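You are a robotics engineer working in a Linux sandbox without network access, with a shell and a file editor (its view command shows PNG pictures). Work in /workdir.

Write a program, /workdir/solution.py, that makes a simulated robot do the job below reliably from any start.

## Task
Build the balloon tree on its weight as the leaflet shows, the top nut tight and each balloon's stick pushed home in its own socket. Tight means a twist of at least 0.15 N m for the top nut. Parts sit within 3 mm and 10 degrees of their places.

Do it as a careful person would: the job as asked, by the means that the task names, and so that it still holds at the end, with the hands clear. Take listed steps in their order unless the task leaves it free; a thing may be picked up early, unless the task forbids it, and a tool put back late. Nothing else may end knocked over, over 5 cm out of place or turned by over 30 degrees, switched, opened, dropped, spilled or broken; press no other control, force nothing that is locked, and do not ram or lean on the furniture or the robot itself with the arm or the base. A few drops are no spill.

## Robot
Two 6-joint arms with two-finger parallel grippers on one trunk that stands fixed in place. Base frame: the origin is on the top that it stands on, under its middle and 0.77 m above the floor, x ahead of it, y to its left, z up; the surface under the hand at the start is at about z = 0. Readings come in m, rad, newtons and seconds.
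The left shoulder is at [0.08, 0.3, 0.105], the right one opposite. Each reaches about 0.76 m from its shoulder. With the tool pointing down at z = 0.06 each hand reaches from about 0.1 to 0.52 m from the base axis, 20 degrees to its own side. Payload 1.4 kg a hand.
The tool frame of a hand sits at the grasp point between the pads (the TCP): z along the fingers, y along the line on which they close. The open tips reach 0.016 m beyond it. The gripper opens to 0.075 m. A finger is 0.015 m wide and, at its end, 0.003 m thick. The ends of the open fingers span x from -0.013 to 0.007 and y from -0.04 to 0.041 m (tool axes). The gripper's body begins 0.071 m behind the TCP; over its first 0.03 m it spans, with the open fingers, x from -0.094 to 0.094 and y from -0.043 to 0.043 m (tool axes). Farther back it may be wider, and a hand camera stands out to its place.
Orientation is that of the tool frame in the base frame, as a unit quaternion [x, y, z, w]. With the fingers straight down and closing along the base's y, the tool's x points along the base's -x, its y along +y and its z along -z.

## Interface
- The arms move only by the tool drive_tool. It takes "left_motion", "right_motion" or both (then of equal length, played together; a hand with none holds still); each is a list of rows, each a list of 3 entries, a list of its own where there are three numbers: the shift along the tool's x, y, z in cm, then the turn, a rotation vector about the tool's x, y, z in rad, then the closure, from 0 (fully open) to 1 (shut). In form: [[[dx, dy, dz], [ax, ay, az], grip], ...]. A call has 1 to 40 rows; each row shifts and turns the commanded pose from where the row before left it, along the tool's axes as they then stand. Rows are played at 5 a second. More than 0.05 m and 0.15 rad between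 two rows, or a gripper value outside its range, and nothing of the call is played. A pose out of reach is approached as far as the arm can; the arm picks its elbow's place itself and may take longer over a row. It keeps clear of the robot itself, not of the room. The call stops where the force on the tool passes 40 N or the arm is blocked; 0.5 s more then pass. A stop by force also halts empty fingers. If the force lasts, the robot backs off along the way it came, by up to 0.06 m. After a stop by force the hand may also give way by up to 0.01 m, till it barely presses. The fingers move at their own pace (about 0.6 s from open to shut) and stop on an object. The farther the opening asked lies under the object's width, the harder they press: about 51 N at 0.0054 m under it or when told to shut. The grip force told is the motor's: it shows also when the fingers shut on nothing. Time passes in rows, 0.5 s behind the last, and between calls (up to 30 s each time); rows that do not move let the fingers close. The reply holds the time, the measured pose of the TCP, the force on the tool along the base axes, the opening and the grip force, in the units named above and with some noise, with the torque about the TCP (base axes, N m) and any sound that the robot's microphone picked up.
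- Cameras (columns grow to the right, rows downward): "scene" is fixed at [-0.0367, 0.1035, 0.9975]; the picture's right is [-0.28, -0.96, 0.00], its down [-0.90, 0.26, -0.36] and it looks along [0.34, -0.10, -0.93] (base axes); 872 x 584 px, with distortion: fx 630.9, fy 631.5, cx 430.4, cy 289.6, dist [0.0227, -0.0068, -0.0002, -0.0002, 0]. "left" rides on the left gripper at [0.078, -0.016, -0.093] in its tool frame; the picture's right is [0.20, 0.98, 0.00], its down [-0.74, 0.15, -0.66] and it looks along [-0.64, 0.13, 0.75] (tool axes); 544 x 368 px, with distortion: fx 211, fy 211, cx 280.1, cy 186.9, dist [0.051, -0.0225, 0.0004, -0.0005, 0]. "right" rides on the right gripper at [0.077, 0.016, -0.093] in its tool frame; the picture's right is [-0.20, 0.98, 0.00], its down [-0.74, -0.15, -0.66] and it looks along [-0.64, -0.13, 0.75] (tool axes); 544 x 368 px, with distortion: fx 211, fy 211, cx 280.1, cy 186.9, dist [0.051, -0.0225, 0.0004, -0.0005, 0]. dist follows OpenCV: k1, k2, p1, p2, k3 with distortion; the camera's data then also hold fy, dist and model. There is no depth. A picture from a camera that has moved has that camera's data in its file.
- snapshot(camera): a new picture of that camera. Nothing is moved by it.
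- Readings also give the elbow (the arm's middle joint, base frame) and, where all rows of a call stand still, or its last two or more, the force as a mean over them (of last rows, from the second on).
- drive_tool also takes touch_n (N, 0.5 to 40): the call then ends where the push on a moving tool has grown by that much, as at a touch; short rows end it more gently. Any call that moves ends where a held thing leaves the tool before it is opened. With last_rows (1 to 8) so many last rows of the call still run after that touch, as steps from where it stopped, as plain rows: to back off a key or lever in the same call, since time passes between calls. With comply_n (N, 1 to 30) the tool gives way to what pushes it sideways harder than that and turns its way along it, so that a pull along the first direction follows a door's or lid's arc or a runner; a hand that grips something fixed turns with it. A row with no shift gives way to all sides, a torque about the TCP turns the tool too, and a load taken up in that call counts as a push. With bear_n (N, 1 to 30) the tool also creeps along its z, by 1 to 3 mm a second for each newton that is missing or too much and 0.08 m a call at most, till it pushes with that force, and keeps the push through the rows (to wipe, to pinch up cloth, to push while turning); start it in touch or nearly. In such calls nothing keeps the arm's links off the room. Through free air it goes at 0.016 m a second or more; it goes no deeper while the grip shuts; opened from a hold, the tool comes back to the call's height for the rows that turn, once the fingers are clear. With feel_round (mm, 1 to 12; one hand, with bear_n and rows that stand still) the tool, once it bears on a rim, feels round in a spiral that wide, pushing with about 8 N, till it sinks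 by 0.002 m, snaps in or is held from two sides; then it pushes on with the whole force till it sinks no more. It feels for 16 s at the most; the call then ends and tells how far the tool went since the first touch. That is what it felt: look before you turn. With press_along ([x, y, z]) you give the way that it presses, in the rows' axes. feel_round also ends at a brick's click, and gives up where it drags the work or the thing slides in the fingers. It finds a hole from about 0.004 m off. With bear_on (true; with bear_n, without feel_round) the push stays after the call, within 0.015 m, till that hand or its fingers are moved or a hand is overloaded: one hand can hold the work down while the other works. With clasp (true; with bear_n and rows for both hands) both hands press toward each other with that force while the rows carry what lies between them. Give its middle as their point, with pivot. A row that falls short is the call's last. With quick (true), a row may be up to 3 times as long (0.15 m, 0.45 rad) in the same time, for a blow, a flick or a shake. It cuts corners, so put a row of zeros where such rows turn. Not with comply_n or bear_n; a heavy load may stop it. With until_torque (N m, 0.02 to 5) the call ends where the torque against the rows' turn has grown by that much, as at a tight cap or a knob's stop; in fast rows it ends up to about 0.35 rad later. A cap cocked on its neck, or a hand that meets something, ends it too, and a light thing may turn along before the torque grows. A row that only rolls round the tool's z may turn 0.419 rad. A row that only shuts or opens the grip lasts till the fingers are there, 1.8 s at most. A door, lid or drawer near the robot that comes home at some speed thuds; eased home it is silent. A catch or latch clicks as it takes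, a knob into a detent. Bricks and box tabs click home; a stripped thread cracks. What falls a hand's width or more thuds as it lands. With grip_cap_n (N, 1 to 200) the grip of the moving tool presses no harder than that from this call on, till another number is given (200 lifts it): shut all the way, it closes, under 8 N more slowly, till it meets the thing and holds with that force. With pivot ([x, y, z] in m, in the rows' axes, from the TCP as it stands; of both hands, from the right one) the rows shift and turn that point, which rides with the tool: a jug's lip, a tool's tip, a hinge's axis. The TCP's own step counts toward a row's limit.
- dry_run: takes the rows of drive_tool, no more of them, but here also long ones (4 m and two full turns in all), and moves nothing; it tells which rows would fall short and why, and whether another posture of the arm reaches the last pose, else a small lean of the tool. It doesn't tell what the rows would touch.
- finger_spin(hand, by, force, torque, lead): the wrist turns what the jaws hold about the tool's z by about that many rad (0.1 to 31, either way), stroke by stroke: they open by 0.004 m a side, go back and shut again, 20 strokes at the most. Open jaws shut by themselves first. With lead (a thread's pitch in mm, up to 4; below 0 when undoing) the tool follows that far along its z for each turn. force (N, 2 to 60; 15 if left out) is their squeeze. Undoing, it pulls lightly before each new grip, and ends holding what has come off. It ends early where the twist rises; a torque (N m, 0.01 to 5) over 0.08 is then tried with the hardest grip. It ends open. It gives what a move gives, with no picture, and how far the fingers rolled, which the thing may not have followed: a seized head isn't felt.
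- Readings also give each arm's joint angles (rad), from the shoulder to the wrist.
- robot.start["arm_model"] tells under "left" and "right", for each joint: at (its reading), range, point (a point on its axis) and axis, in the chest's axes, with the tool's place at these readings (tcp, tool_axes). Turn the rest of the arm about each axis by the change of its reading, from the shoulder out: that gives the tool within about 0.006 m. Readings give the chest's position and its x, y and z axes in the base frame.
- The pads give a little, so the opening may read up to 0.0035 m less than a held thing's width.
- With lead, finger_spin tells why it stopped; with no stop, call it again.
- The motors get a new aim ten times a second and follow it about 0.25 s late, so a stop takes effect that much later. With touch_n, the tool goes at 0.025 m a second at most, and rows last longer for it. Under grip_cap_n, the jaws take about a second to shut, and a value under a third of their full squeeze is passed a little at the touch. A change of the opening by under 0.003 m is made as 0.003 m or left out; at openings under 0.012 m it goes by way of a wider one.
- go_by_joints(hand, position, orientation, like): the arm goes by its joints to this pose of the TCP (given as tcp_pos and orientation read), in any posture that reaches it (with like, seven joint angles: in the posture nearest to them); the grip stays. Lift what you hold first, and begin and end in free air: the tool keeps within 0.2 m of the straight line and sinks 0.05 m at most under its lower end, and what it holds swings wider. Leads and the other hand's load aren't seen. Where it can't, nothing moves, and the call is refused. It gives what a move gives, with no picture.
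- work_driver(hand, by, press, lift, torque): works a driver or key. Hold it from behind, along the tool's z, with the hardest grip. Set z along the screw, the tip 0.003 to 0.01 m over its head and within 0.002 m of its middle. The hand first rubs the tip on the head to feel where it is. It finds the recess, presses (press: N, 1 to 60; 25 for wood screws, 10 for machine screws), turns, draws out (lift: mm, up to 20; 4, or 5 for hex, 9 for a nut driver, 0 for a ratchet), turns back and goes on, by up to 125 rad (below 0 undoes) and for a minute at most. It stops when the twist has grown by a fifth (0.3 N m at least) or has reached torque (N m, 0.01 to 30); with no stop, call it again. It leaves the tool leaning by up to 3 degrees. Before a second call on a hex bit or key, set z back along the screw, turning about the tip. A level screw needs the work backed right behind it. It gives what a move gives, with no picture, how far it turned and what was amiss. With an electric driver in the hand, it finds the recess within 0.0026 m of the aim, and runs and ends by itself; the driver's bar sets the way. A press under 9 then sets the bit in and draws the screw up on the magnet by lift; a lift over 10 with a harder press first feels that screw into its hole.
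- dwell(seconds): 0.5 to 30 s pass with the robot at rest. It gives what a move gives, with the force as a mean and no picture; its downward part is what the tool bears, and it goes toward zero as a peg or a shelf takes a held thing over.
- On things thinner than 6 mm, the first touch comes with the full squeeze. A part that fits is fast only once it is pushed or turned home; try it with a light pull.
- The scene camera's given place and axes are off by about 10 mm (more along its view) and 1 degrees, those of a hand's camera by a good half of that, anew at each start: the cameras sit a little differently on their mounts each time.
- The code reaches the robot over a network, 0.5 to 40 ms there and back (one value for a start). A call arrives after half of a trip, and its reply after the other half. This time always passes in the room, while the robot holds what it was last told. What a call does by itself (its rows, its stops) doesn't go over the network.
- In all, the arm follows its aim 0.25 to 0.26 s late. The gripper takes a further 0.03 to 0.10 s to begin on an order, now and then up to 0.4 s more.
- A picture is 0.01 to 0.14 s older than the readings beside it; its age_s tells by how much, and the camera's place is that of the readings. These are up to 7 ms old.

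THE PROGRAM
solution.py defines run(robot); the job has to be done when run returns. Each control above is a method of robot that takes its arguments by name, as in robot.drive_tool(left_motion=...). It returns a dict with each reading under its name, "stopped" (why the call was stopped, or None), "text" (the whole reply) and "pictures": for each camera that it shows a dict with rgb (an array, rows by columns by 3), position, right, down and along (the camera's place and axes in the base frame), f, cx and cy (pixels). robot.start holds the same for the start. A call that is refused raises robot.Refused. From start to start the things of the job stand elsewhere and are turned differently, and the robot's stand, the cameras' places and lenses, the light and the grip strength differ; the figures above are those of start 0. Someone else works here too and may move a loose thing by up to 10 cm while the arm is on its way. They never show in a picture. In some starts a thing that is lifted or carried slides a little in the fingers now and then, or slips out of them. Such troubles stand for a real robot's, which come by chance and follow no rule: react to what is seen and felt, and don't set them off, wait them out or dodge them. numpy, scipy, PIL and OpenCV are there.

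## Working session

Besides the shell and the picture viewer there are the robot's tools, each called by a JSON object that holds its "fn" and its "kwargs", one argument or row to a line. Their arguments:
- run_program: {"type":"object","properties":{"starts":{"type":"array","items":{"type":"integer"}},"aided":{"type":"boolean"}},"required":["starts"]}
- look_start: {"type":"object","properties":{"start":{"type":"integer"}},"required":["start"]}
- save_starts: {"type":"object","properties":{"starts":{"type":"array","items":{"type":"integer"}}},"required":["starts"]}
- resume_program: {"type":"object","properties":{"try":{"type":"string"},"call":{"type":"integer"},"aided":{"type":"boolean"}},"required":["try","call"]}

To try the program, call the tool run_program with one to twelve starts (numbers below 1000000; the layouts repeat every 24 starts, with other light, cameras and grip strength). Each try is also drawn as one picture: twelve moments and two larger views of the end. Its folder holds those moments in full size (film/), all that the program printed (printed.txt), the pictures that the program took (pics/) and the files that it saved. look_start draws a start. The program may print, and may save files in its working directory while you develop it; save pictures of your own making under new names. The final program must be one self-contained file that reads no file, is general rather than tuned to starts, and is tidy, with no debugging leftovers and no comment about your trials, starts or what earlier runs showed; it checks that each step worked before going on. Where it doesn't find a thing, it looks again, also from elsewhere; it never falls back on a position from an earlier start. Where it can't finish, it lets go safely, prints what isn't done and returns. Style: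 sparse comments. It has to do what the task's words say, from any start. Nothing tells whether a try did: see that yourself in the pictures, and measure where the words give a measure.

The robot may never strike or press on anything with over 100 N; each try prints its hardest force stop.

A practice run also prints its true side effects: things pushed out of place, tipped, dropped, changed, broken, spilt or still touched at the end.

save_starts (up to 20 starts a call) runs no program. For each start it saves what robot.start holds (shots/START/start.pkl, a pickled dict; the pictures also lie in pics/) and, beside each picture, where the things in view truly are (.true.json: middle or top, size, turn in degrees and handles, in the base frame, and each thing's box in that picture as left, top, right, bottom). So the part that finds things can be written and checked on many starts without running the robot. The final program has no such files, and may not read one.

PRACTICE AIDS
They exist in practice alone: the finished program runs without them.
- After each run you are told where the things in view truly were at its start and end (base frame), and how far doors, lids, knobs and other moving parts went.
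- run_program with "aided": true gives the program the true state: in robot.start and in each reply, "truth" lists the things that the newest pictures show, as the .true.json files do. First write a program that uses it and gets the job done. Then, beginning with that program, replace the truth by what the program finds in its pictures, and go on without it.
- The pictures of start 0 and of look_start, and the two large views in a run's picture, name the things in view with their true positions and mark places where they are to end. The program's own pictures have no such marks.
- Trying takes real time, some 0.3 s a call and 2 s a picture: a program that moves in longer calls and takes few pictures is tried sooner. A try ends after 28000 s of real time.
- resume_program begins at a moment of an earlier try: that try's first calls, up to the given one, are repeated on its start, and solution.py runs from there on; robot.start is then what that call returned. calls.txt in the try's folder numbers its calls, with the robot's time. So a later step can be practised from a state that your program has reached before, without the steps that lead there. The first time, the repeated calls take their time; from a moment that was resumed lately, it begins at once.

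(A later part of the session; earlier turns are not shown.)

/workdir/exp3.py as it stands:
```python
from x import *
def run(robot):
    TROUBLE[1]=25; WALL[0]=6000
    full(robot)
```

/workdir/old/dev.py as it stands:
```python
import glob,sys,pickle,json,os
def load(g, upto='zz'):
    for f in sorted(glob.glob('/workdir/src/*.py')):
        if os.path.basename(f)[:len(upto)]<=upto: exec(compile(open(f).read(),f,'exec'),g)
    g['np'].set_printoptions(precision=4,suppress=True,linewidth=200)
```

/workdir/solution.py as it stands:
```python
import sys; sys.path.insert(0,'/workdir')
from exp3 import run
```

{"fn": "run_program", "kwargs": {
  "starts": [229,108,230,231,232,233,234,235,236,237,238,239],
  "aided": true
}}

```text
start 229: the program ran to its end; ended at 1977 s after 1323 calls; force stops 0; side effects: none; picture: runs/053_start229/film.png
truly, at the start (base frame, m): balloon weight middle [0.362, -0.001, 0.064], turned -37.0 degrees; pegged bow middle [0.23, -0.263, 0.025], turned -90.0 degrees; spacer sleeve middle [0.22, -0.322, 0.012], turned -40.0 degrees; four-socket hub middle [0.38, -0.181, 0.032], turned -90.0 degrees; spacer sleeve middle [0.475, -0.264, 0.012], turned 161.0 degrees; two-socket hub middle [0.262, -0.163, 0.031], turned 70.0 degrees; pink heart balloon middle [0.272, 0.319, 0.073], turned -90.0 degrees; pink heart balloon middle [0.344, 0.176, 0.073], turned -90.0 degrees; teal round balloon middle [0.154, 0.299, 0.012], turned 23.0 degrees; teal round balloon middle [0.416, 0.211, 0.076], turned -90.0 degrees; purple heart balloon middle [0.2, 0.175, 0.073], turned -90.0 degrees; purple heart balloon middle [0.348, 0.282, 0.073], turned -93.0 degrees; gold star balloon middle [0.412, 0.3, 0.034], turned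 77.0 degrees; top nut middle [0.295, -0.33, 0.013], turned -77.0 degrees; balloon block middle [0.31, 0.246, 0.011], turned -90.0 degrees; hub board middle [0.305, -0.218, 0.009], turned -90.0 degrees
truly, at the end (base frame, m): balloon weight middle [0.286, 0.022, 0.064], turned -30.0 degrees; pegged bow middle [0.262, -0.019, 0.042], turned 169.0 degrees; spacer sleeve middle [0.286, 0.023, 0.087], turned -51.0 degrees; four-socket hub middle [0.286, 0.022, 0.072], turned -30.0 degrees; spacer sleeve middle [0.286, 0.023, 0.046], turned 147.0 degrees; two-socket hub middle [0.286, 0.022, 0.111], turned 148.0 degrees; pink heart balloon middle [0.306, -0.049, 0.109], turned 173.0 degrees; pink heart balloon middle [0.215, 0.003, 0.109], turned 129.0 degrees; teal round balloon middle [0.36, 0.043, 0.111], turned 129.0 degrees; teal round balloon middle [0.266, 0.096, 0.111], turned 172.0 degrees; purple heart balloon middle [0.233, 0.056, 0.161], turned -10.0 degrees; purple heart balloon middle [0.339, -0.011, 0.161], turned 127.0 degrees; gold star balloon middle [0.286, 0.019, 0.198], turned 149.0 degrees; top nut middle [0.286, 0.022, 0.134], turned 149.0 degrees; hair roller middle [0.25, -0.754, 0.133], turned -180.0 degrees; hair roller middle [0.3, -0.754, 0.133], turned -180.0 degrees
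truly, parts that move: white drawer unit top drawer slides from 0 (shut) to 250 (open) mm: 0 at the start, 0 to 0 on the way, 0 at the end
Setback: the top nut does not go in
Setback: the fingers did not shut on the teal
Setback: the teal has slipped out of the fingers
undone [] #1320 t1977 cpu 215 rss 292

start 108: the program ran to its end; ended at 1673 s after 1063 calls; force stops 0; side effects: none; picture: runs/053_start108/film.png
truly, at the start (base frame, m): balloon weight middle [0.311, -0.032, 0.064], turned -1.0 degrees; pegged bow middle [0.233, -0.28, 0.025], turned -93.0 degrees; spacer sleeve middle [0.346, -0.281, 0.03], turned 26.0 degrees; four-socket hub middle [0.387, -0.205, 0.032], turned -93.0 degrees; spacer sleeve middle [0.427, -0.021, 0.012], turned -157.0 degrees; two-socket hub middle [0.301, -0.201, 0.031], turned -93.0 degrees; pink heart balloon middle [0.274, 0.317, 0.073], turned -91.0 degrees; pink heart balloon middle [0.344, 0.173, 0.073], turned -90.0 degrees; teal round balloon middle [0.152, 0.281, 0.012], turned -21.0 degrees; teal round balloon middle [0.417, 0.204, 0.076], turned -89.0 degrees; purple heart balloon middle [0.213, 0.113, 0.021], turned -75.0 degrees; purple heart balloon middle [0.346, 0.281, 0.073], turned -91.0 degrees; gold star balloon middle [0.42, 0.315, 0.07], turned -9.0 degrees; top nut middle [0.258, -0.213, 0.031], turned -67.0 degrees; hub board middle [0.311, -0.239, 0.009], turned -93.0 degrees; balloon block middle [0.311, 0.243, 0.011], turned -90.0 degrees
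truly, at the end (base frame, m): balloon weight middle [0.303, -0.04, 0.064], turned -27.0 degrees; pegged bow middle [0.281, -0.083, 0.042], turned 156.0 degrees; four-socket hub middle [0.303, -0.04, 0.072], turned -118.0 degrees; spacer sleeve middle [0.303, -0.04, 0.087], turned 170.0 degrees; two-socket hub middle [0.303, -0.04, 0.111], turned -30.0 degrees; pink heart balloon middle [0.233, -0.062, 0.109], turned 130.0 degrees; pink heart balloon middle [0.325, -0.111, 0.109], turned 174.0 degrees; teal round balloon middle [0.281, 0.033, 0.112], turned 164.0 degrees; teal round balloon middle [0.377, -0.018, 0.111], turned -50.0 degrees; purple heart balloon middle [0.357, -0.072, 0.161], turned 172.0 degrees; purple heart balloon middle [0.249, -0.011, 0.162], turned -31.0 degrees; gold star balloon middle [0.303, -0.04, 0.198], turned -26.0 degrees; top nut middle [0.303, -0.04, 0.134], turned 177.0 degrees; hair roller middle [0.25, -0.754, 0.133], turned -180.0 degrees; hair roller middle [0.3, -0.754, 0.133], turned -180.0 degrees; hair roller middle [0.35, -0.754, 0.133], turned -180.0 degrees
truly, parts that move: white drawer unit top drawer slides from 0 (shut) to 250 (open) mm: 0 at the start, 0 to 0 on the way, 0 at the end
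Setback: the sleeve is not where it was
undone [] #1062 t1673 cpu 180 rss 289

start 230: the program ran to its end; ended at 1589 s after 1056 calls; force stops 0; side effects: none; picture: runs/053_start230/film.png
truly, at the start (base frame, m): balloon weight middle [0.256, -0.021, 0.064], turned 106.0 degrees; pegged bow middle [0.255, -0.328, 0.02], turned 36.0 degrees; spacer sleeve middle [0.305, -0.263, 0.03], turned -90.0 degrees; four-socket hub middle [0.38, -0.181, 0.032], turned -90.0 degrees; spacer sleeve middle [0.391, -0.118, 0.012], turned -7.0 degrees; two-socket hub middle [0.294, -0.181, 0.031], turned -90.0 degrees; pink heart balloon middle [0.27, 0.317, 0.073], turned -91.0 degrees; pink heart balloon middle [0.343, 0.174, 0.073], turned -90.0 degrees; teal round balloon middle [0.182, 0.66, 0.014], turned 11.0 degrees; teal round balloon middle [0.425, -0.055, 0.012], turned -167.0 degrees; purple heart balloon middle [0.199, 0.175, 0.073], turned -90.0 degrees; purple heart balloon middle [0.342, 0.284, 0.073], turned -90.0 degrees; gold star balloon middle [0.419, 0.318, 0.07], turned -87.0 degrees; top nut middle [0.225, -0.181, 0.035], turned -90.0 degrees; balloon block middle [0.309, 0.246, 0.011], turned -90.0 degrees; hub board middle [0.305, -0.218, 0.009], turned -90.0 degrees
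truly, at the end (base frame, m): balloon weight middle [0.189, 0.02, 0.064], turned 18.0 degrees; pegged bow middle [0.204, -0.026, 0.042], turned 88.0 degrees; four-socket hub middle [0.189, 0.02, 0.072], turned 16.0 degrees; spacer sleeve middle [0.189, 0.019, 0.087], turned 11.0 degrees; two-socket hub middle [0.189, 0.02, 0.111], turned -165.0 degrees; pink heart balloon middle [0.154, -0.045, 0.109], turned -6.0 degrees; pink heart balloon middle [0.254, -0.015, 0.109], turned -142.0 degrees; teal round balloon middle [0.122, 0.056, 0.111], turned -142.0 degrees; teal round balloon middle [0.226, 0.087, 0.111], turned 174.0 degrees; purple heart balloon middle [0.129, 0.003, 0.161], turned 37.0 degrees; purple heart balloon middle [0.249, 0.037, 0.162], turned 12.0 degrees; gold star balloon middle [0.187, 0.023, 0.198], turned -165.0 degrees; top nut middle [0.189, 0.02, 0.134], turned 177.0 degrees; hair roller middle [0.25, -0.754, 0.133], turned -180.0 degrees; hair roller middle [0.3, -0.754, 0.133], turned -180.0 degrees; hair roller middle [0.35, -0.754, 0.133], turned -180.0 degrees
truly, parts that move: white drawer unit top drawer slides from 0 (shut) to 250 (open) mm: 0 at the start, 0 to 0 on the way, 0 at the end; wide acrylic chest bottom left drawer slides from 0 (shut) to 107 (open) mm: 0 at the start, 0 to 0 on the way, 0 at the end; plum matte powder compact lid turns from 0 (shut) to 115 (open) degrees: -0 at the start, -0 to -0 on the way, -0 at the end; wide acrylic chest top left drawer slides from 0 (shut) to 107 (open) mm: -0 at the start, -0 to -0 on the way, -0 at the end
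undone [] #1055 t1589 cpu 178 rss 294

start 231: the program ran to its end; ended at 1616 s after 1075 calls; force stops 0; side effects: none; picture: runs/053_start231/film.png
truly, at the start (base frame, m): balloon weight middle [0.317, -0.02, 0.064], turned -1.0 degrees; pegged bow middle [0.24, -0.28, 0.025], turned -93.0 degrees; spacer sleeve middle [0.346, -0.29, 0.03], turned -82.0 degrees; four-socket hub middle [0.393, -0.205, 0.032], turned -93.0 degrees; spacer sleeve middle [0.411, -0.051, 0.012], turned -173.0 degrees; two-socket hub middle [0.316, -0.221, 0.031], turned -126.0 degrees; pink heart balloon middle [0.272, 0.319, 0.073], turned -91.0 degrees; pink heart balloon middle [0.344, 0.176, 0.073], turned -90.0 degrees; teal round balloon middle [0.199, 0.283, 0.076], turned -90.0 degrees; teal round balloon middle [0.416, 0.211, 0.076], turned -88.0 degrees; purple heart balloon middle [0.13, 0.048, 0.02], turned -56.0 degrees; purple heart balloon middle [0.344, 0.284, 0.073], turned -90.0 degrees; gold star balloon middle [0.365, 0.316, 0.034], turned 53.0 degrees; top nut middle [0.327, -0.341, 0.013], turned -109.0 degrees; hub board middle [0.317, -0.239, 0.009], turned -93.0 degrees; balloon block middle [0.31, 0.246, 0.011], turned -90.0 degrees
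truly, at the end (base frame, m): balloon weight middle [0.266, -0.039, 0.064], turned -14.0 degrees; pegged bow middle [0.255, -0.086, 0.042], turned -54.0 degrees; spacer sleeve middle [0.266, -0.039, 0.087], turned -30.0 degrees; four-socket hub middle [0.267, -0.039, 0.072], turned -105.0 degrees; spacer sleeve middle [0.266, -0.04, 0.046], turned 154.0 degrees; two-socket hub middle [0.266, -0.039, 0.111], turned -17.0 degrees; pink heart balloon middle [0.304, -0.103, 0.109], turned -173.0 degrees; pink heart balloon middle [0.203, -0.076, 0.11], turned -20.0 degrees; teal round balloon middle [0.228, 0.027, 0.112], turned -1.0 degrees; teal round balloon middle [0.333, -0.001, 0.111], turned -37.0 degrees; purple heart balloon middle [0.326, -0.056, 0.162], turned -16.0 degrees; purple heart balloon middle [0.206, -0.022, 0.161], turned 141.0 degrees; gold star balloon middle [0.266, -0.037, 0.198], turned -11.0 degrees; top nut middle [0.266, -0.039, 0.134], turned -143.0 degrees; hair roller middle [0.25, -0.754, 0.133], turned -180.0 degrees; hair roller middle [0.3, -0.754, 0.133], turned -180.0 degrees
truly, parts that move: sand satin eyeshadow palette lid turns from 0 (shut) to 115 (open) degrees: -0 at the start, -0 to -0 on the way, -0 at the end
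Setback: the sleeve is not where it was
undone [] #1073 t1616 cpu 187 rss 274

start 232: the program ran to its end; ended at 1502 s after 1034 calls; force stops 0; side effects: none; picture: runs/053_start232/film.png
truly, at the start (base frame, m): balloon weight middle [0.32, -0.019, 0.064], turned -179.0 degrees; pegged bow middle [0.229, -0.301, 0.025], turned -88.0 degrees; spacer sleeve middle [0.275, -0.352, 0.012], turned 127.0 degrees; four-socket hub middle [0.375, -0.213, 0.032], turned -88.0 degrees; spacer sleeve middle [0.433, -0.323, 0.012], turned 11.0 degrees; two-socket hub middle [0.289, -0.216, 0.031], turned -88.0 degrees; pink heart balloon middle [0.271, 0.276, 0.073], turned -79.0 degrees; pink heart balloon middle [0.361, 0.146, 0.073], turned -79.0 degrees; teal round balloon middle [0.205, 0.227, 0.076], turned -89.0 degrees; teal round balloon middle [0.43, 0.193, 0.076], turned -76.0 degrees; purple heart balloon middle [0.131, 0.097, 0.011], turned -63.0 degrees; purple heart balloon middle [0.346, 0.254, 0.073], turned -83.0 degrees; gold star balloon middle [0.41, 0.301, 0.07], turned -64.0 degrees; top nut middle [0.22, -0.219, 0.035], turned -88.0 degrees; hub board middle [0.302, -0.253, 0.009], turned -88.0 degrees; balloon block middle [0.316, 0.21, 0.011], turned -80.0 degrees
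truly, at the end (base frame, m): balloon weight middle [0.267, -0.056, 0.064], turned -178.0 degrees; pegged bow middle [0.265, -0.009, 0.042], turned -168.0 degrees; spacer sleeve middle [0.267, -0.056, 0.087], turned 84.0 degrees; four-socket hub middle [0.267, -0.056, 0.072], turned -90.0 degrees; spacer sleeve middle [0.267, -0.056, 0.046], turned 116.0 degrees; two-socket hub middle [0.267, -0.056, 0.111], turned 177.0 degrees; pink heart balloon middle [0.215, -0.004, 0.11], turned -164.0 degrees; pink heart balloon middle [0.319, -0.004, 0.109], turned -22.0 degrees; teal round balloon middle [0.321, -0.11, 0.111], turned -158.0 degrees; teal round balloon middle [0.213, -0.11, 0.111], turned -22.0 degrees; purple heart balloon middle [0.329, -0.061, 0.162], turned 1.0 degrees; purple heart balloon middle [0.205, -0.053, 0.161], turned 19.0 degrees; gold star balloon middle [0.264, -0.058, 0.198], turned 3.0 degrees; top nut middle [0.267, -0.056, 0.134], turned -129.0 degrees; hair roller middle [0.25, -0.754, 0.133], turned -180.0 degrees; hair roller middle [0.3, -0.754, 0.133], turned -180.0 degrees
truly, parts that move: white drawer unit top drawer slides from 0 (shut) to 250 (open) mm: 0 at the start, 0 to 0 on the way, 0 at the end
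undone [] #1034 t1502 cpu 153 rss 289

start 233: the program ran to its end; ended at 1600 s after 1100 calls; force stops 0; side effects: none; picture: runs/053_start233/film.png
truly, at the start (base frame, m): balloon weight middle [0.312, 0.009, 0.064], turned -91.0 degrees; pegged bow middle [0.333, -0.323, 0.017], turned -6.0 degrees; spacer sleeve middle [0.294, -0.174, 0.03], turned -9.0 degrees; four-socket hub middle [0.38, -0.181, 0.032], turned -90.0 degrees; spacer sleeve middle [0.44, -0.125, 0.012], turned -157.0 degrees; two-socket hub middle [0.211, -0.339, 0.014], turned 151.0 degrees; pink heart balloon middle [0.269, 0.31, 0.073], turned -90.0 degrees; pink heart balloon middle [0.342, 0.167, 0.073], turned -90.0 degrees; teal round balloon middle [0.198, 0.273, 0.076], turned -90.0 degrees; teal round balloon middle [0.492, -0.059, 0.014], turned 6.0 degrees; purple heart balloon middle [0.198, 0.166, 0.073], turned -90.0 degrees; purple heart balloon middle [0.341, 0.275, 0.073], turned -90.0 degrees; gold star balloon middle [0.415, 0.309, 0.07], turned -88.0 degrees; top nut middle [0.285, -0.224, 0.031], turned 86.0 degrees; balloon block middle [0.308, 0.237, 0.011], turned -90.0 degrees; hub board middle [0.305, -0.218, 0.009], turned -90.0 degrees
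truly, at the end (base frame, m): balloon weight middle [0.209, 0.023, 0.064], turned -2.0 degrees; pegged bow middle [0.208, -0.025, 0.042], turned -24.0 degrees; four-socket hub middle [0.21, 0.023, 0.072], turned -93.0 degrees; spacer sleeve middle [0.209, 0.023, 0.087], turned -93.0 degrees; two-socket hub middle [0.209, 0.023, 0.111], turned -5.0 degrees; pink heart balloon middle [0.154, -0.026, 0.109], turned -25.0 degrees; pink heart balloon middle [0.259, -0.032, 0.109], turned -161.0 degrees; teal round balloon middle [0.159, 0.08, 0.111], turned -161.0 degrees; teal round balloon middle [0.267, 0.074, 0.111], turned -25.0 degrees; purple heart balloon middle [0.271, 0.019, 0.162], turned 178.0 degrees; purple heart balloon middle [0.147, 0.028, 0.161], turned 17.0 degrees; gold star balloon middle [0.21, 0.02, 0.198], turned 179.0 degrees; top nut middle [0.209, 0.023, 0.134], turned -104.0 degrees; hair roller middle [0.25, -0.754, 0.133], turned -180.0 degrees; hair roller middle [0.3, -0.754, 0.133], turned -180.0 degrees; hair roller middle [0.35, -0.754, 0.133], turned -180.0 degrees
truly, parts that move: white drawer unit top drawer slides from 0 (shut) to 250 (open) mm: 0 at the start, 0 to 0 on the way, 0 at the end
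Setback: the hub4 has slid in the fingers
Setback: the fingers did not shut on the purple
Setback: the fingers did not shut on the purple
undone [] #1097 t1600 cpu 174 rss 267

start 234: the program ran to its end; ended at 1527 s after 984 calls; force stops 0; side effects: none; picture: runs/053_start234/film.png
truly, at the start (base frame, m): balloon weight middle [0.3, 0.014, 0.064], turned 169.0 degrees; pegged bow middle [0.23, -0.263, 0.025], turned -90.0 degrees; spacer sleeve middle [0.331, -0.326, 0.012], turned -163.0 degrees; four-socket hub middle [0.38, -0.181, 0.032], turned -90.0 degrees; spacer sleeve middle [0.429, -0.061, 0.012], turned 125.0 degrees; two-socket hub middle [0.292, -0.14, 0.031], turned -7.0 degrees; pink heart balloon middle [0.269, 0.316, 0.073], turned -90.0 degrees; pink heart balloon middle [0.342, 0.176, 0.073], turned -90.0 degrees; teal round balloon middle [0.197, 0.283, 0.076], turned -90.0 degrees; teal round balloon middle [0.517, -0.041, 0.012], turned 31.0 degrees; purple heart balloon middle [0.169, 0.139, 0.021], turned -22.0 degrees; purple heart balloon middle [0.341, 0.283, 0.073], turned -90.0 degrees; gold star balloon middle [0.417, 0.317, 0.07], turned -87.0 degrees; top nut middle [0.29, -0.212, 0.031], turned 90.0 degrees; hub board middle [0.305, -0.218, 0.009], turned -90.0 degrees; balloon block middle [0.308, 0.246, 0.011], turned -90.0 degrees
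truly, at the end (base frame, m): balloon weight middle [0.279, -0.019, 0.064], turned -167.0 degrees; pegged bow middle [0.269, 0.028, 0.042], turned 66.0 degrees; spacer sleeve middle [0.279, -0.019, 0.046], turned -127.0 degrees; four-socket hub middle [0.28, -0.019, 0.072], turned -78.0 degrees; spacer sleeve middle [0.279, -0.019, 0.087], turned 63.0 degrees; two-socket hub middle [0.28, -0.019, 0.111], turned 10.0 degrees; pink heart balloon middle [0.218, 0.021, 0.109], turned 34.0 degrees; pink heart balloon middle [0.32, 0.043, 0.109], turned -10.0 degrees; teal round balloon middle [0.344, -0.061, 0.111], turned -146.0 degrees; teal round balloon middle [0.237, -0.083, 0.111], turned 170.0 degrees; purple heart balloon middle [0.34, -0.007, 0.162], turned 9.0 degrees; purple heart balloon middle [0.218, -0.031, 0.161], turned 32.0 degrees; gold star balloon middle [0.279, -0.018, 0.198], turned -168.0 degrees; top nut middle [0.279, -0.019, 0.134], turned -103.0 degrees; hair roller middle [0.25, -0.754, 0.133], turned -180.0 degrees; hair roller middle [0.3, -0.754, 0.133], turned -180.0 degrees
undone [] #982 t1527 cpu 172 rss 294

start 235: the program ran to its end; ended at 1633 s after 1054 calls; force stops 0; side effects: none; picture: runs/053_start235/film.png
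truly, at the start (base frame, m): balloon weight middle [0.245, -0.05, 0.064], turned -78.0 degrees; pegged bow middle [0.224, -0.373, 0.02], turned 64.0 degrees; spacer sleeve middle [0.287, -0.352, 0.03], turned -160.0 degrees; four-socket hub middle [0.38, -0.231, 0.032], turned -90.0 degrees; spacer sleeve middle [0.408, -0.12, 0.012], turned 153.0 degrees; two-socket hub middle [0.294, -0.231, 0.031], turned -90.0 degrees; pink heart balloon middle [0.271, 0.266, 0.073], turned -90.0 degrees; pink heart balloon middle [0.344, 0.125, 0.073], turned -90.0 degrees; teal round balloon middle [0.2, 0.233, 0.076], turned -90.0 degrees; teal round balloon middle [0.386, -0.118, 0.013], turned 29.0 degrees; purple heart balloon middle [0.199, 0.125, 0.073], turned -90.0 degrees; purple heart balloon middle [0.344, 0.233, 0.073], turned -90.0 degrees; gold star balloon middle [0.362, 0.272, 0.034], turned 73.0 degrees; top nut middle [0.229, -0.284, 0.031], turned 86.0 degrees; hub board middle [0.305, -0.268, 0.009], turned -90.0 degrees; balloon block middle [0.31, 0.196, 0.011], turned -90.0 degrees
truly, at the end (base frame, m): balloon weight middle [0.225, -0.042, 0.064], turned -34.0 degrees; pegged bow middle [0.198, -0.082, 0.042], turned -37.0 degrees; spacer sleeve middle [0.225, -0.042, 0.046], turned 12.0 degrees; four-socket hub middle [0.225, -0.042, 0.072], turned 55.0 degrees; spacer sleeve middle [0.225, -0.042, 0.087], turned 103.0 degrees; two-socket hub middle [0.225, -0.043, 0.111], turned 143.0 degrees; pink heart balloon middle [0.238, -0.115, 0.109], turned 167.0 degrees; pink heart balloon middle [0.152, -0.055, 0.109], turned -57.0 degrees; teal round balloon middle [0.211, 0.033, 0.111], turned -13.0 degrees; teal round balloon middle [0.3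, -0.029, 0.111], turned 123.0 degrees; purple heart balloon middle [0.175, -0.007, 0.162], turned -42.0 degrees; purple heart balloon middle [0.275, -0.08, 0.161], turned 165.0 degrees; gold star balloon middle [0.222, -0.04, 0.198], turned -33.0 degrees; top nut middle [0.225, -0.042, 0.134], turned 172.0 degrees; hub board middle [0.305, -0.268, 0.009], turned -90.0 degrees; hair roller middle [0.25, -0.804, 0.133], turned -180.0 degrees
truly, parts that move: sand satin eyeshadow palette lid turns from 0 (shut) to 115 (open) degrees: -0 at the start, -0 to -0 on the way, -0 at the end
undone [] #1049 t1633 cpu 182 rss 300

start 236: the program ran to its end; ended at 1519 s after 1015 calls; force stops 0; side effects: none; picture: runs/053_start236/film.png
truly, at the start (base frame, m): balloon weight middle [0.258, -0.003, 0.064], turned -36.0 degrees; pegged bow middle [0.242, -0.321, 0.02], turned -134.0 degrees; spacer sleeve middle [0.361, -0.221, 0.03], turned 77.0 degrees; four-socket hub middle [0.388, -0.164, 0.032], turned -89.0 degrees; spacer sleeve middle [0.443, -0.306, 0.012], turned -136.0 degrees; two-socket hub middle [0.302, -0.165, 0.031], turned -89.0 degrees; pink heart balloon middle [0.266, 0.314, 0.073], turned -87.0 degrees; pink heart balloon middle [0.335, 0.171, 0.073], turned -91.0 degrees; teal round balloon middle [0.192, 0.282, 0.076], turned -91.0 degrees; teal round balloon middle [0.292, 0.068, 0.04], turned 121.0 degrees; purple heart balloon middle [0.19, 0.174, 0.073], turned -91.0 degrees; purple heart balloon middle [0.341, 0.281, 0.073], turned -150.0 degrees; gold star balloon middle [0.412, 0.312, 0.07], turned -91.0 degrees; top nut middle [0.256, -0.186, 0.031], turned -100.0 degrees; balloon block middle [0.302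, 0.243, 0.011], turned -91.0 degrees; hub board middle [0.313, -0.202, 0.009], turned -89.0 degrees
truly, at the end (base frame, m): balloon weight middle [0.209, -0.016, 0.064], turned -17.0 degrees; pegged bow middle [0.195, -0.062, 0.042], turned -43.0 degrees; four-socket hub middle [0.209, -0.016, 0.072], turned -110.0 degrees; spacer sleeve middle [0.209, -0.016, 0.087], turned -144.0 degrees; two-socket hub middle [0.209, -0.016, 0.111], turned -20.0 degrees; pink heart balloon middle [0.142, -0.048, 0.109], turned -42.0 degrees; pink heart balloon middle [0.24, -0.083, 0.109], turned -178.0 degrees; teal round balloon middle [0.279, 0.016, 0.111], turned -4.0 degrees; teal round balloon middle [0.177, 0.053, 0.111], turned 2.0 degrees; purple heart balloon middle [0.267, -0.037, 0.161], turned -29.0 degrees; purple heart balloon middle [0.151, 0.006, 0.161], turned -179.0 degrees; gold star balloon middle [0.208, -0.019, 0.198], turned 166.0 degrees; top nut middle [0.209, -0.016, 0.134], turned -94.0 degrees; hair roller middle [0.25, -0.754, 0.133], turned -180.0 degrees; hair roller middle [0.3, -0.754, 0.133], turned -180.0 degrees; hair roller middle [0.35, -0.754, 0.133], turned -180.0 degrees
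undone [] #1012 t1519 cpu 181 rss 303

start 237: the program ran to its end; ended at 1569 s after 1086 calls; force stops 0; side effects: none; picture: runs/053_start237/film.png
truly, at the start (base frame, m): balloon weight middle [0.306, 0.058, 0.064], turned -51.0 degrees; pegged bow middle [0.23, -0.213, 0.025], turned -90.0 degrees; spacer sleeve middle [0.282, -0.089, 0.03], turned -60.0 degrees; four-socket hub middle [0.38, -0.131, 0.032], turned -90.0 degrees; spacer sleeve middle [0.45, -0.157, 0.012], turned -151.0 degrees; two-socket hub middle [0.356, -0.242, 0.03], turned 74.0 degrees; pink heart balloon middle [0.271, 0.356, 0.073], turned -85.0 degrees; pink heart balloon middle [0.343, 0.218, 0.073], turned -70.0 degrees; teal round balloon middle [0.196, 0.321, 0.076], turned -89.0 degrees; teal round balloon middle [0.413, 0.25, 0.076], turned -89.0 degrees; purple heart balloon middle [0.198, 0.214, 0.073], turned -89.0 degrees; purple heart balloon middle [0.342, 0.322, 0.073], turned -66.0 degrees; top nut middle [0.257, -0.301, 0.013], turned -63.0 degrees; balloon block middle [0.306, 0.286, 0.011], turned -89.0 degrees; hub board middle [0.305, -0.168, 0.009], turned -90.0 degrees; balloon tree leaflet middle [0.65, -0.054, 0.133], turned -95.0 degrees
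truly, at the end (base frame, m): balloon weight middle [0.303, 0.059, 0.064], turned -32.0 degrees; pegged bow middle [0.278, 0.018, 0.042], turned -120.0 degrees; spacer sleeve middle [0.303, 0.059, 0.046], turned -105.0 degrees; four-socket hub middle [0.304, 0.059, 0.072], turned -123.0 degrees; spacer sleeve middle [0.304, 0.059, 0.087], turned 165.0 degrees; two-socket hub middle [0.303, 0.059, 0.111], turned 145.0 degrees; pink heart balloon middle [0.319, -0.013, 0.109], turned 169.0 degrees; pink heart balloon middle [0.231, 0.043, 0.109], turned -55.0 degrees; teal round balloon middle [0.379, 0.074, 0.111], turned 125.0 degrees; teal round balloon middle [0.288, 0.134, 0.111], turned 169.0 degrees; purple heart balloon middle [0.354, 0.023, 0.162], turned -37.0 degrees; purple heart balloon middle [0.252, 0.095, 0.161], turned -14.0 degrees; gold star balloon middle [0.303, 0.059, 0.198], turned -30.0 degrees; top nut middle [0.303, 0.059, 0.134], turned -30.0 degrees; hair roller middle [0.25, -0.704, 0.133], turned -180.0 degrees; hair roller middle [0.3, -0.704, 0.133], turned -180.0 degrees
truly, parts that move: white drawer unit top drawer slides from 0 (shut) to 250 (open) mm: 0 at the start, 0 to 0 on the way, 0 at the end; cocoa matte eyeshadow palette lid turns from 0 (shut) to 115 (open) degrees: -0 at the start, -0 to -0 on the way, -0 at the end; sand satin eyeshadow palette lid turns from 0 (shut) to 115 (open) degrees: -0 at the start, -0 to -0 on the way, -0 at the end
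undone [] #1082 t1569 cpu 173 rss 286

start 238: the simulator could not run this start; take another

start 239: the program ran to its end; ended at 1655 s after 1134 calls; force stops 0; side effects: none; picture: runs/053_start239/film.png
truly, at the start (base frame, m): balloon weight middle [0.258, -0.026, 0.064], turned 9.0 degrees; pegged bow middle [0.316, -0.401, 0.018], turned -53.0 degrees; four-socket hub middle [0.38, -0.231, 0.032], turned -90.0 degrees; spacer sleeve middle [0.414, -0.289, 0.03], turned 45.0 degrees; two-socket hub middle [0.275, -0.198, 0.03], turned 90.0 degrees; pink heart balloon middle [0.271, 0.267, 0.073], turned -90.0 degrees; pink heart balloon middle [0.343, 0.124, 0.073], turned -90.0 degrees; teal round balloon middle [0.165, 0.172, 0.034], turned 81.0 degrees; teal round balloon middle [0.417, 0.16, 0.076], turned -90.0 degrees; purple heart balloon middle [0.2, 0.123, 0.073], turned -92.0 degrees; purple heart balloon middle [0.343, 0.233, 0.073], turned -90.0 degrees; gold star balloon middle [0.42, 0.267, 0.07], turned -91.0 degrees; top nut middle [0.228, -0.383, 0.013], turned -130.0 degrees; hub board middle [0.305, -0.268, 0.009], turned -90.0 degrees; balloon block middle [0.31, 0.196, 0.011], turned -90.0 degrees; balloon tree leaflet middle [0.575, -0.224, 0.133], turned -90.0 degrees
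truly, at the end (base frame, m): balloon weight middle [0.258, -0.026, 0.064], turned 9.0 degrees; pegged bow middle [0.266, -0.074, 0.042], turned 9.0 degrees; four-socket hub middle [0.258, -0.025, 0.072], turned -82.0 degrees; spacer sleeve middle [0.258, -0.025, 0.087], turned 120.0 degrees; two-socket hub middle [0.258, -0.026, 0.111], turned 7.0 degrees; pink heart balloon middle [0.318, -0.069, 0.109], turned -149.0 degrees; pink heart balloon middle [0.213, -0.083, 0.11], turned 12.0 degrees; teal round balloon middle [0.304, 0.036, 0.111], turned 166.0 degrees; teal round balloon middle [0.197, 0.02, 0.111], turned -149.0 degrees; purple heart balloon middle [0.32, -0.018, 0.161], turned 165.0 degrees; purple heart balloon middle [0.196, -0.033, 0.161], turned -151.0 degrees; gold star balloon middle [0.257, -0.023, 0.198], turned 9.0 degrees; top nut middle [0.258, -0.026, 0.134], turned 162.0 degrees; hub board middle [0.305, -0.268, 0.009], turned -90.0 degrees; hair roller middle [0.25, -0.804, 0.133], turned -180.0 degrees; hair roller middle [0.3, -0.804, 0.133], turned -180.0 degrees
Setback: the top nut does not go in
undone [] #1131 t1655 cpu 191 rss 279
```

View /workdir/runs/053_start232/film.png

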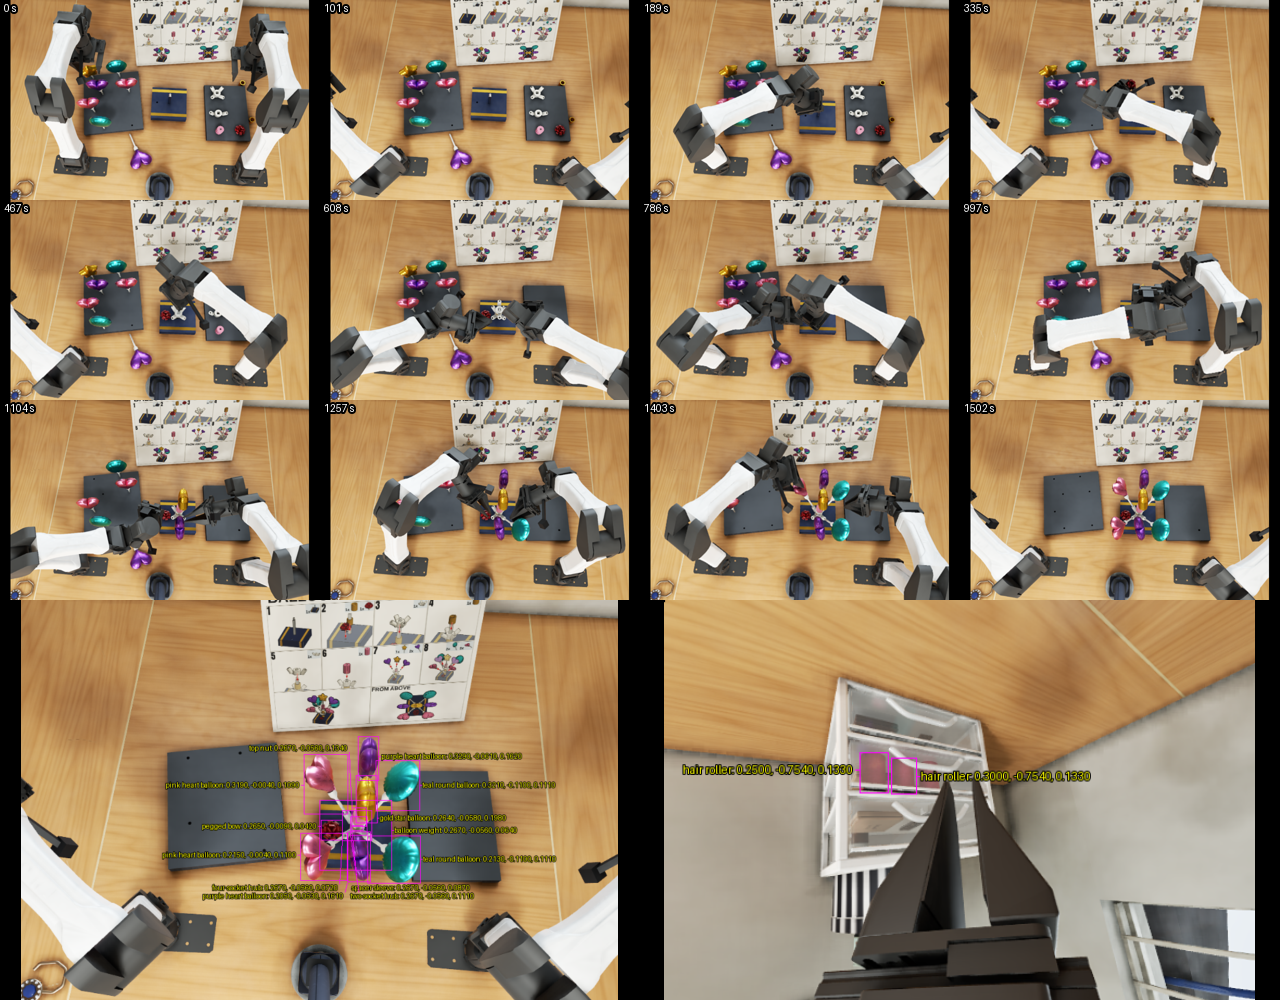

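```bash
cd /workdir && cat make.py
```

```text
import dev
s=dev.source()
a="        self.debug = best, Ws, nut\n"; assert s.count(a)==1
s=s.replace(a,'')
head='''"""Builds the balloon tree on its weight, in the order of the leaflet.

The parts are found by fitting solid models to the pictures; the same fit corrects the arms' readings and the cameras' places.
Grasps, handovers and ways are planned from that estimate, and each step is checked by eye and by feel before the next one begins.
"""
'''
open('/workdir/solution.py','w').write(head+s)
```

```bash
cd /workdir && python make.py && cp solution.py final_v2.py && python -c "import solution" && wc -l solution.py && awk 'length>140' solution.py | wc -l && grep -n "debug\|open(\|pickle\|truth" solution.py; python -m pyflakes solution.py 2>&1 | head; cat ends.py
```

```text
3131 solution.py
1
python3.13: No module named pyflakes
import sys,numpy as np
for l in open(sys.argv[1]):
    p=l.strip().split('|'); s,_,x,y,a=p[0].split(); x,y,a=float(x),float(y),float(a); c,n=np.cos(np.radians(a)),np.sin(np.radians(a)); out=[]
    for q in p[1:]:
        k,*v=q.split(); v=list(map(float,v)); dx,dy=v[0]-x,v[1]-y; u,w=c*dx+n*dy,-n*dx+c*dy
        if k in('h4','h2'): per=90 if k=='h4' else 180; out.append('%s %+d'%(k,(v[3]-a+per/2)%per-per/2))
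        elif k in('pink','teal','purple'): out.append('%s r%.0f a%.0f z%d y%d'%(k[:2],np.hypot(u,w),np.degrees(np.arctan2(w,u)),v[2],(v[3]-a+90)%180-90))
        elif k in('star','bow'): out.append('%s %.0f,%.0f'%(k,u,w))
    print(s,' | '.join(out))
```

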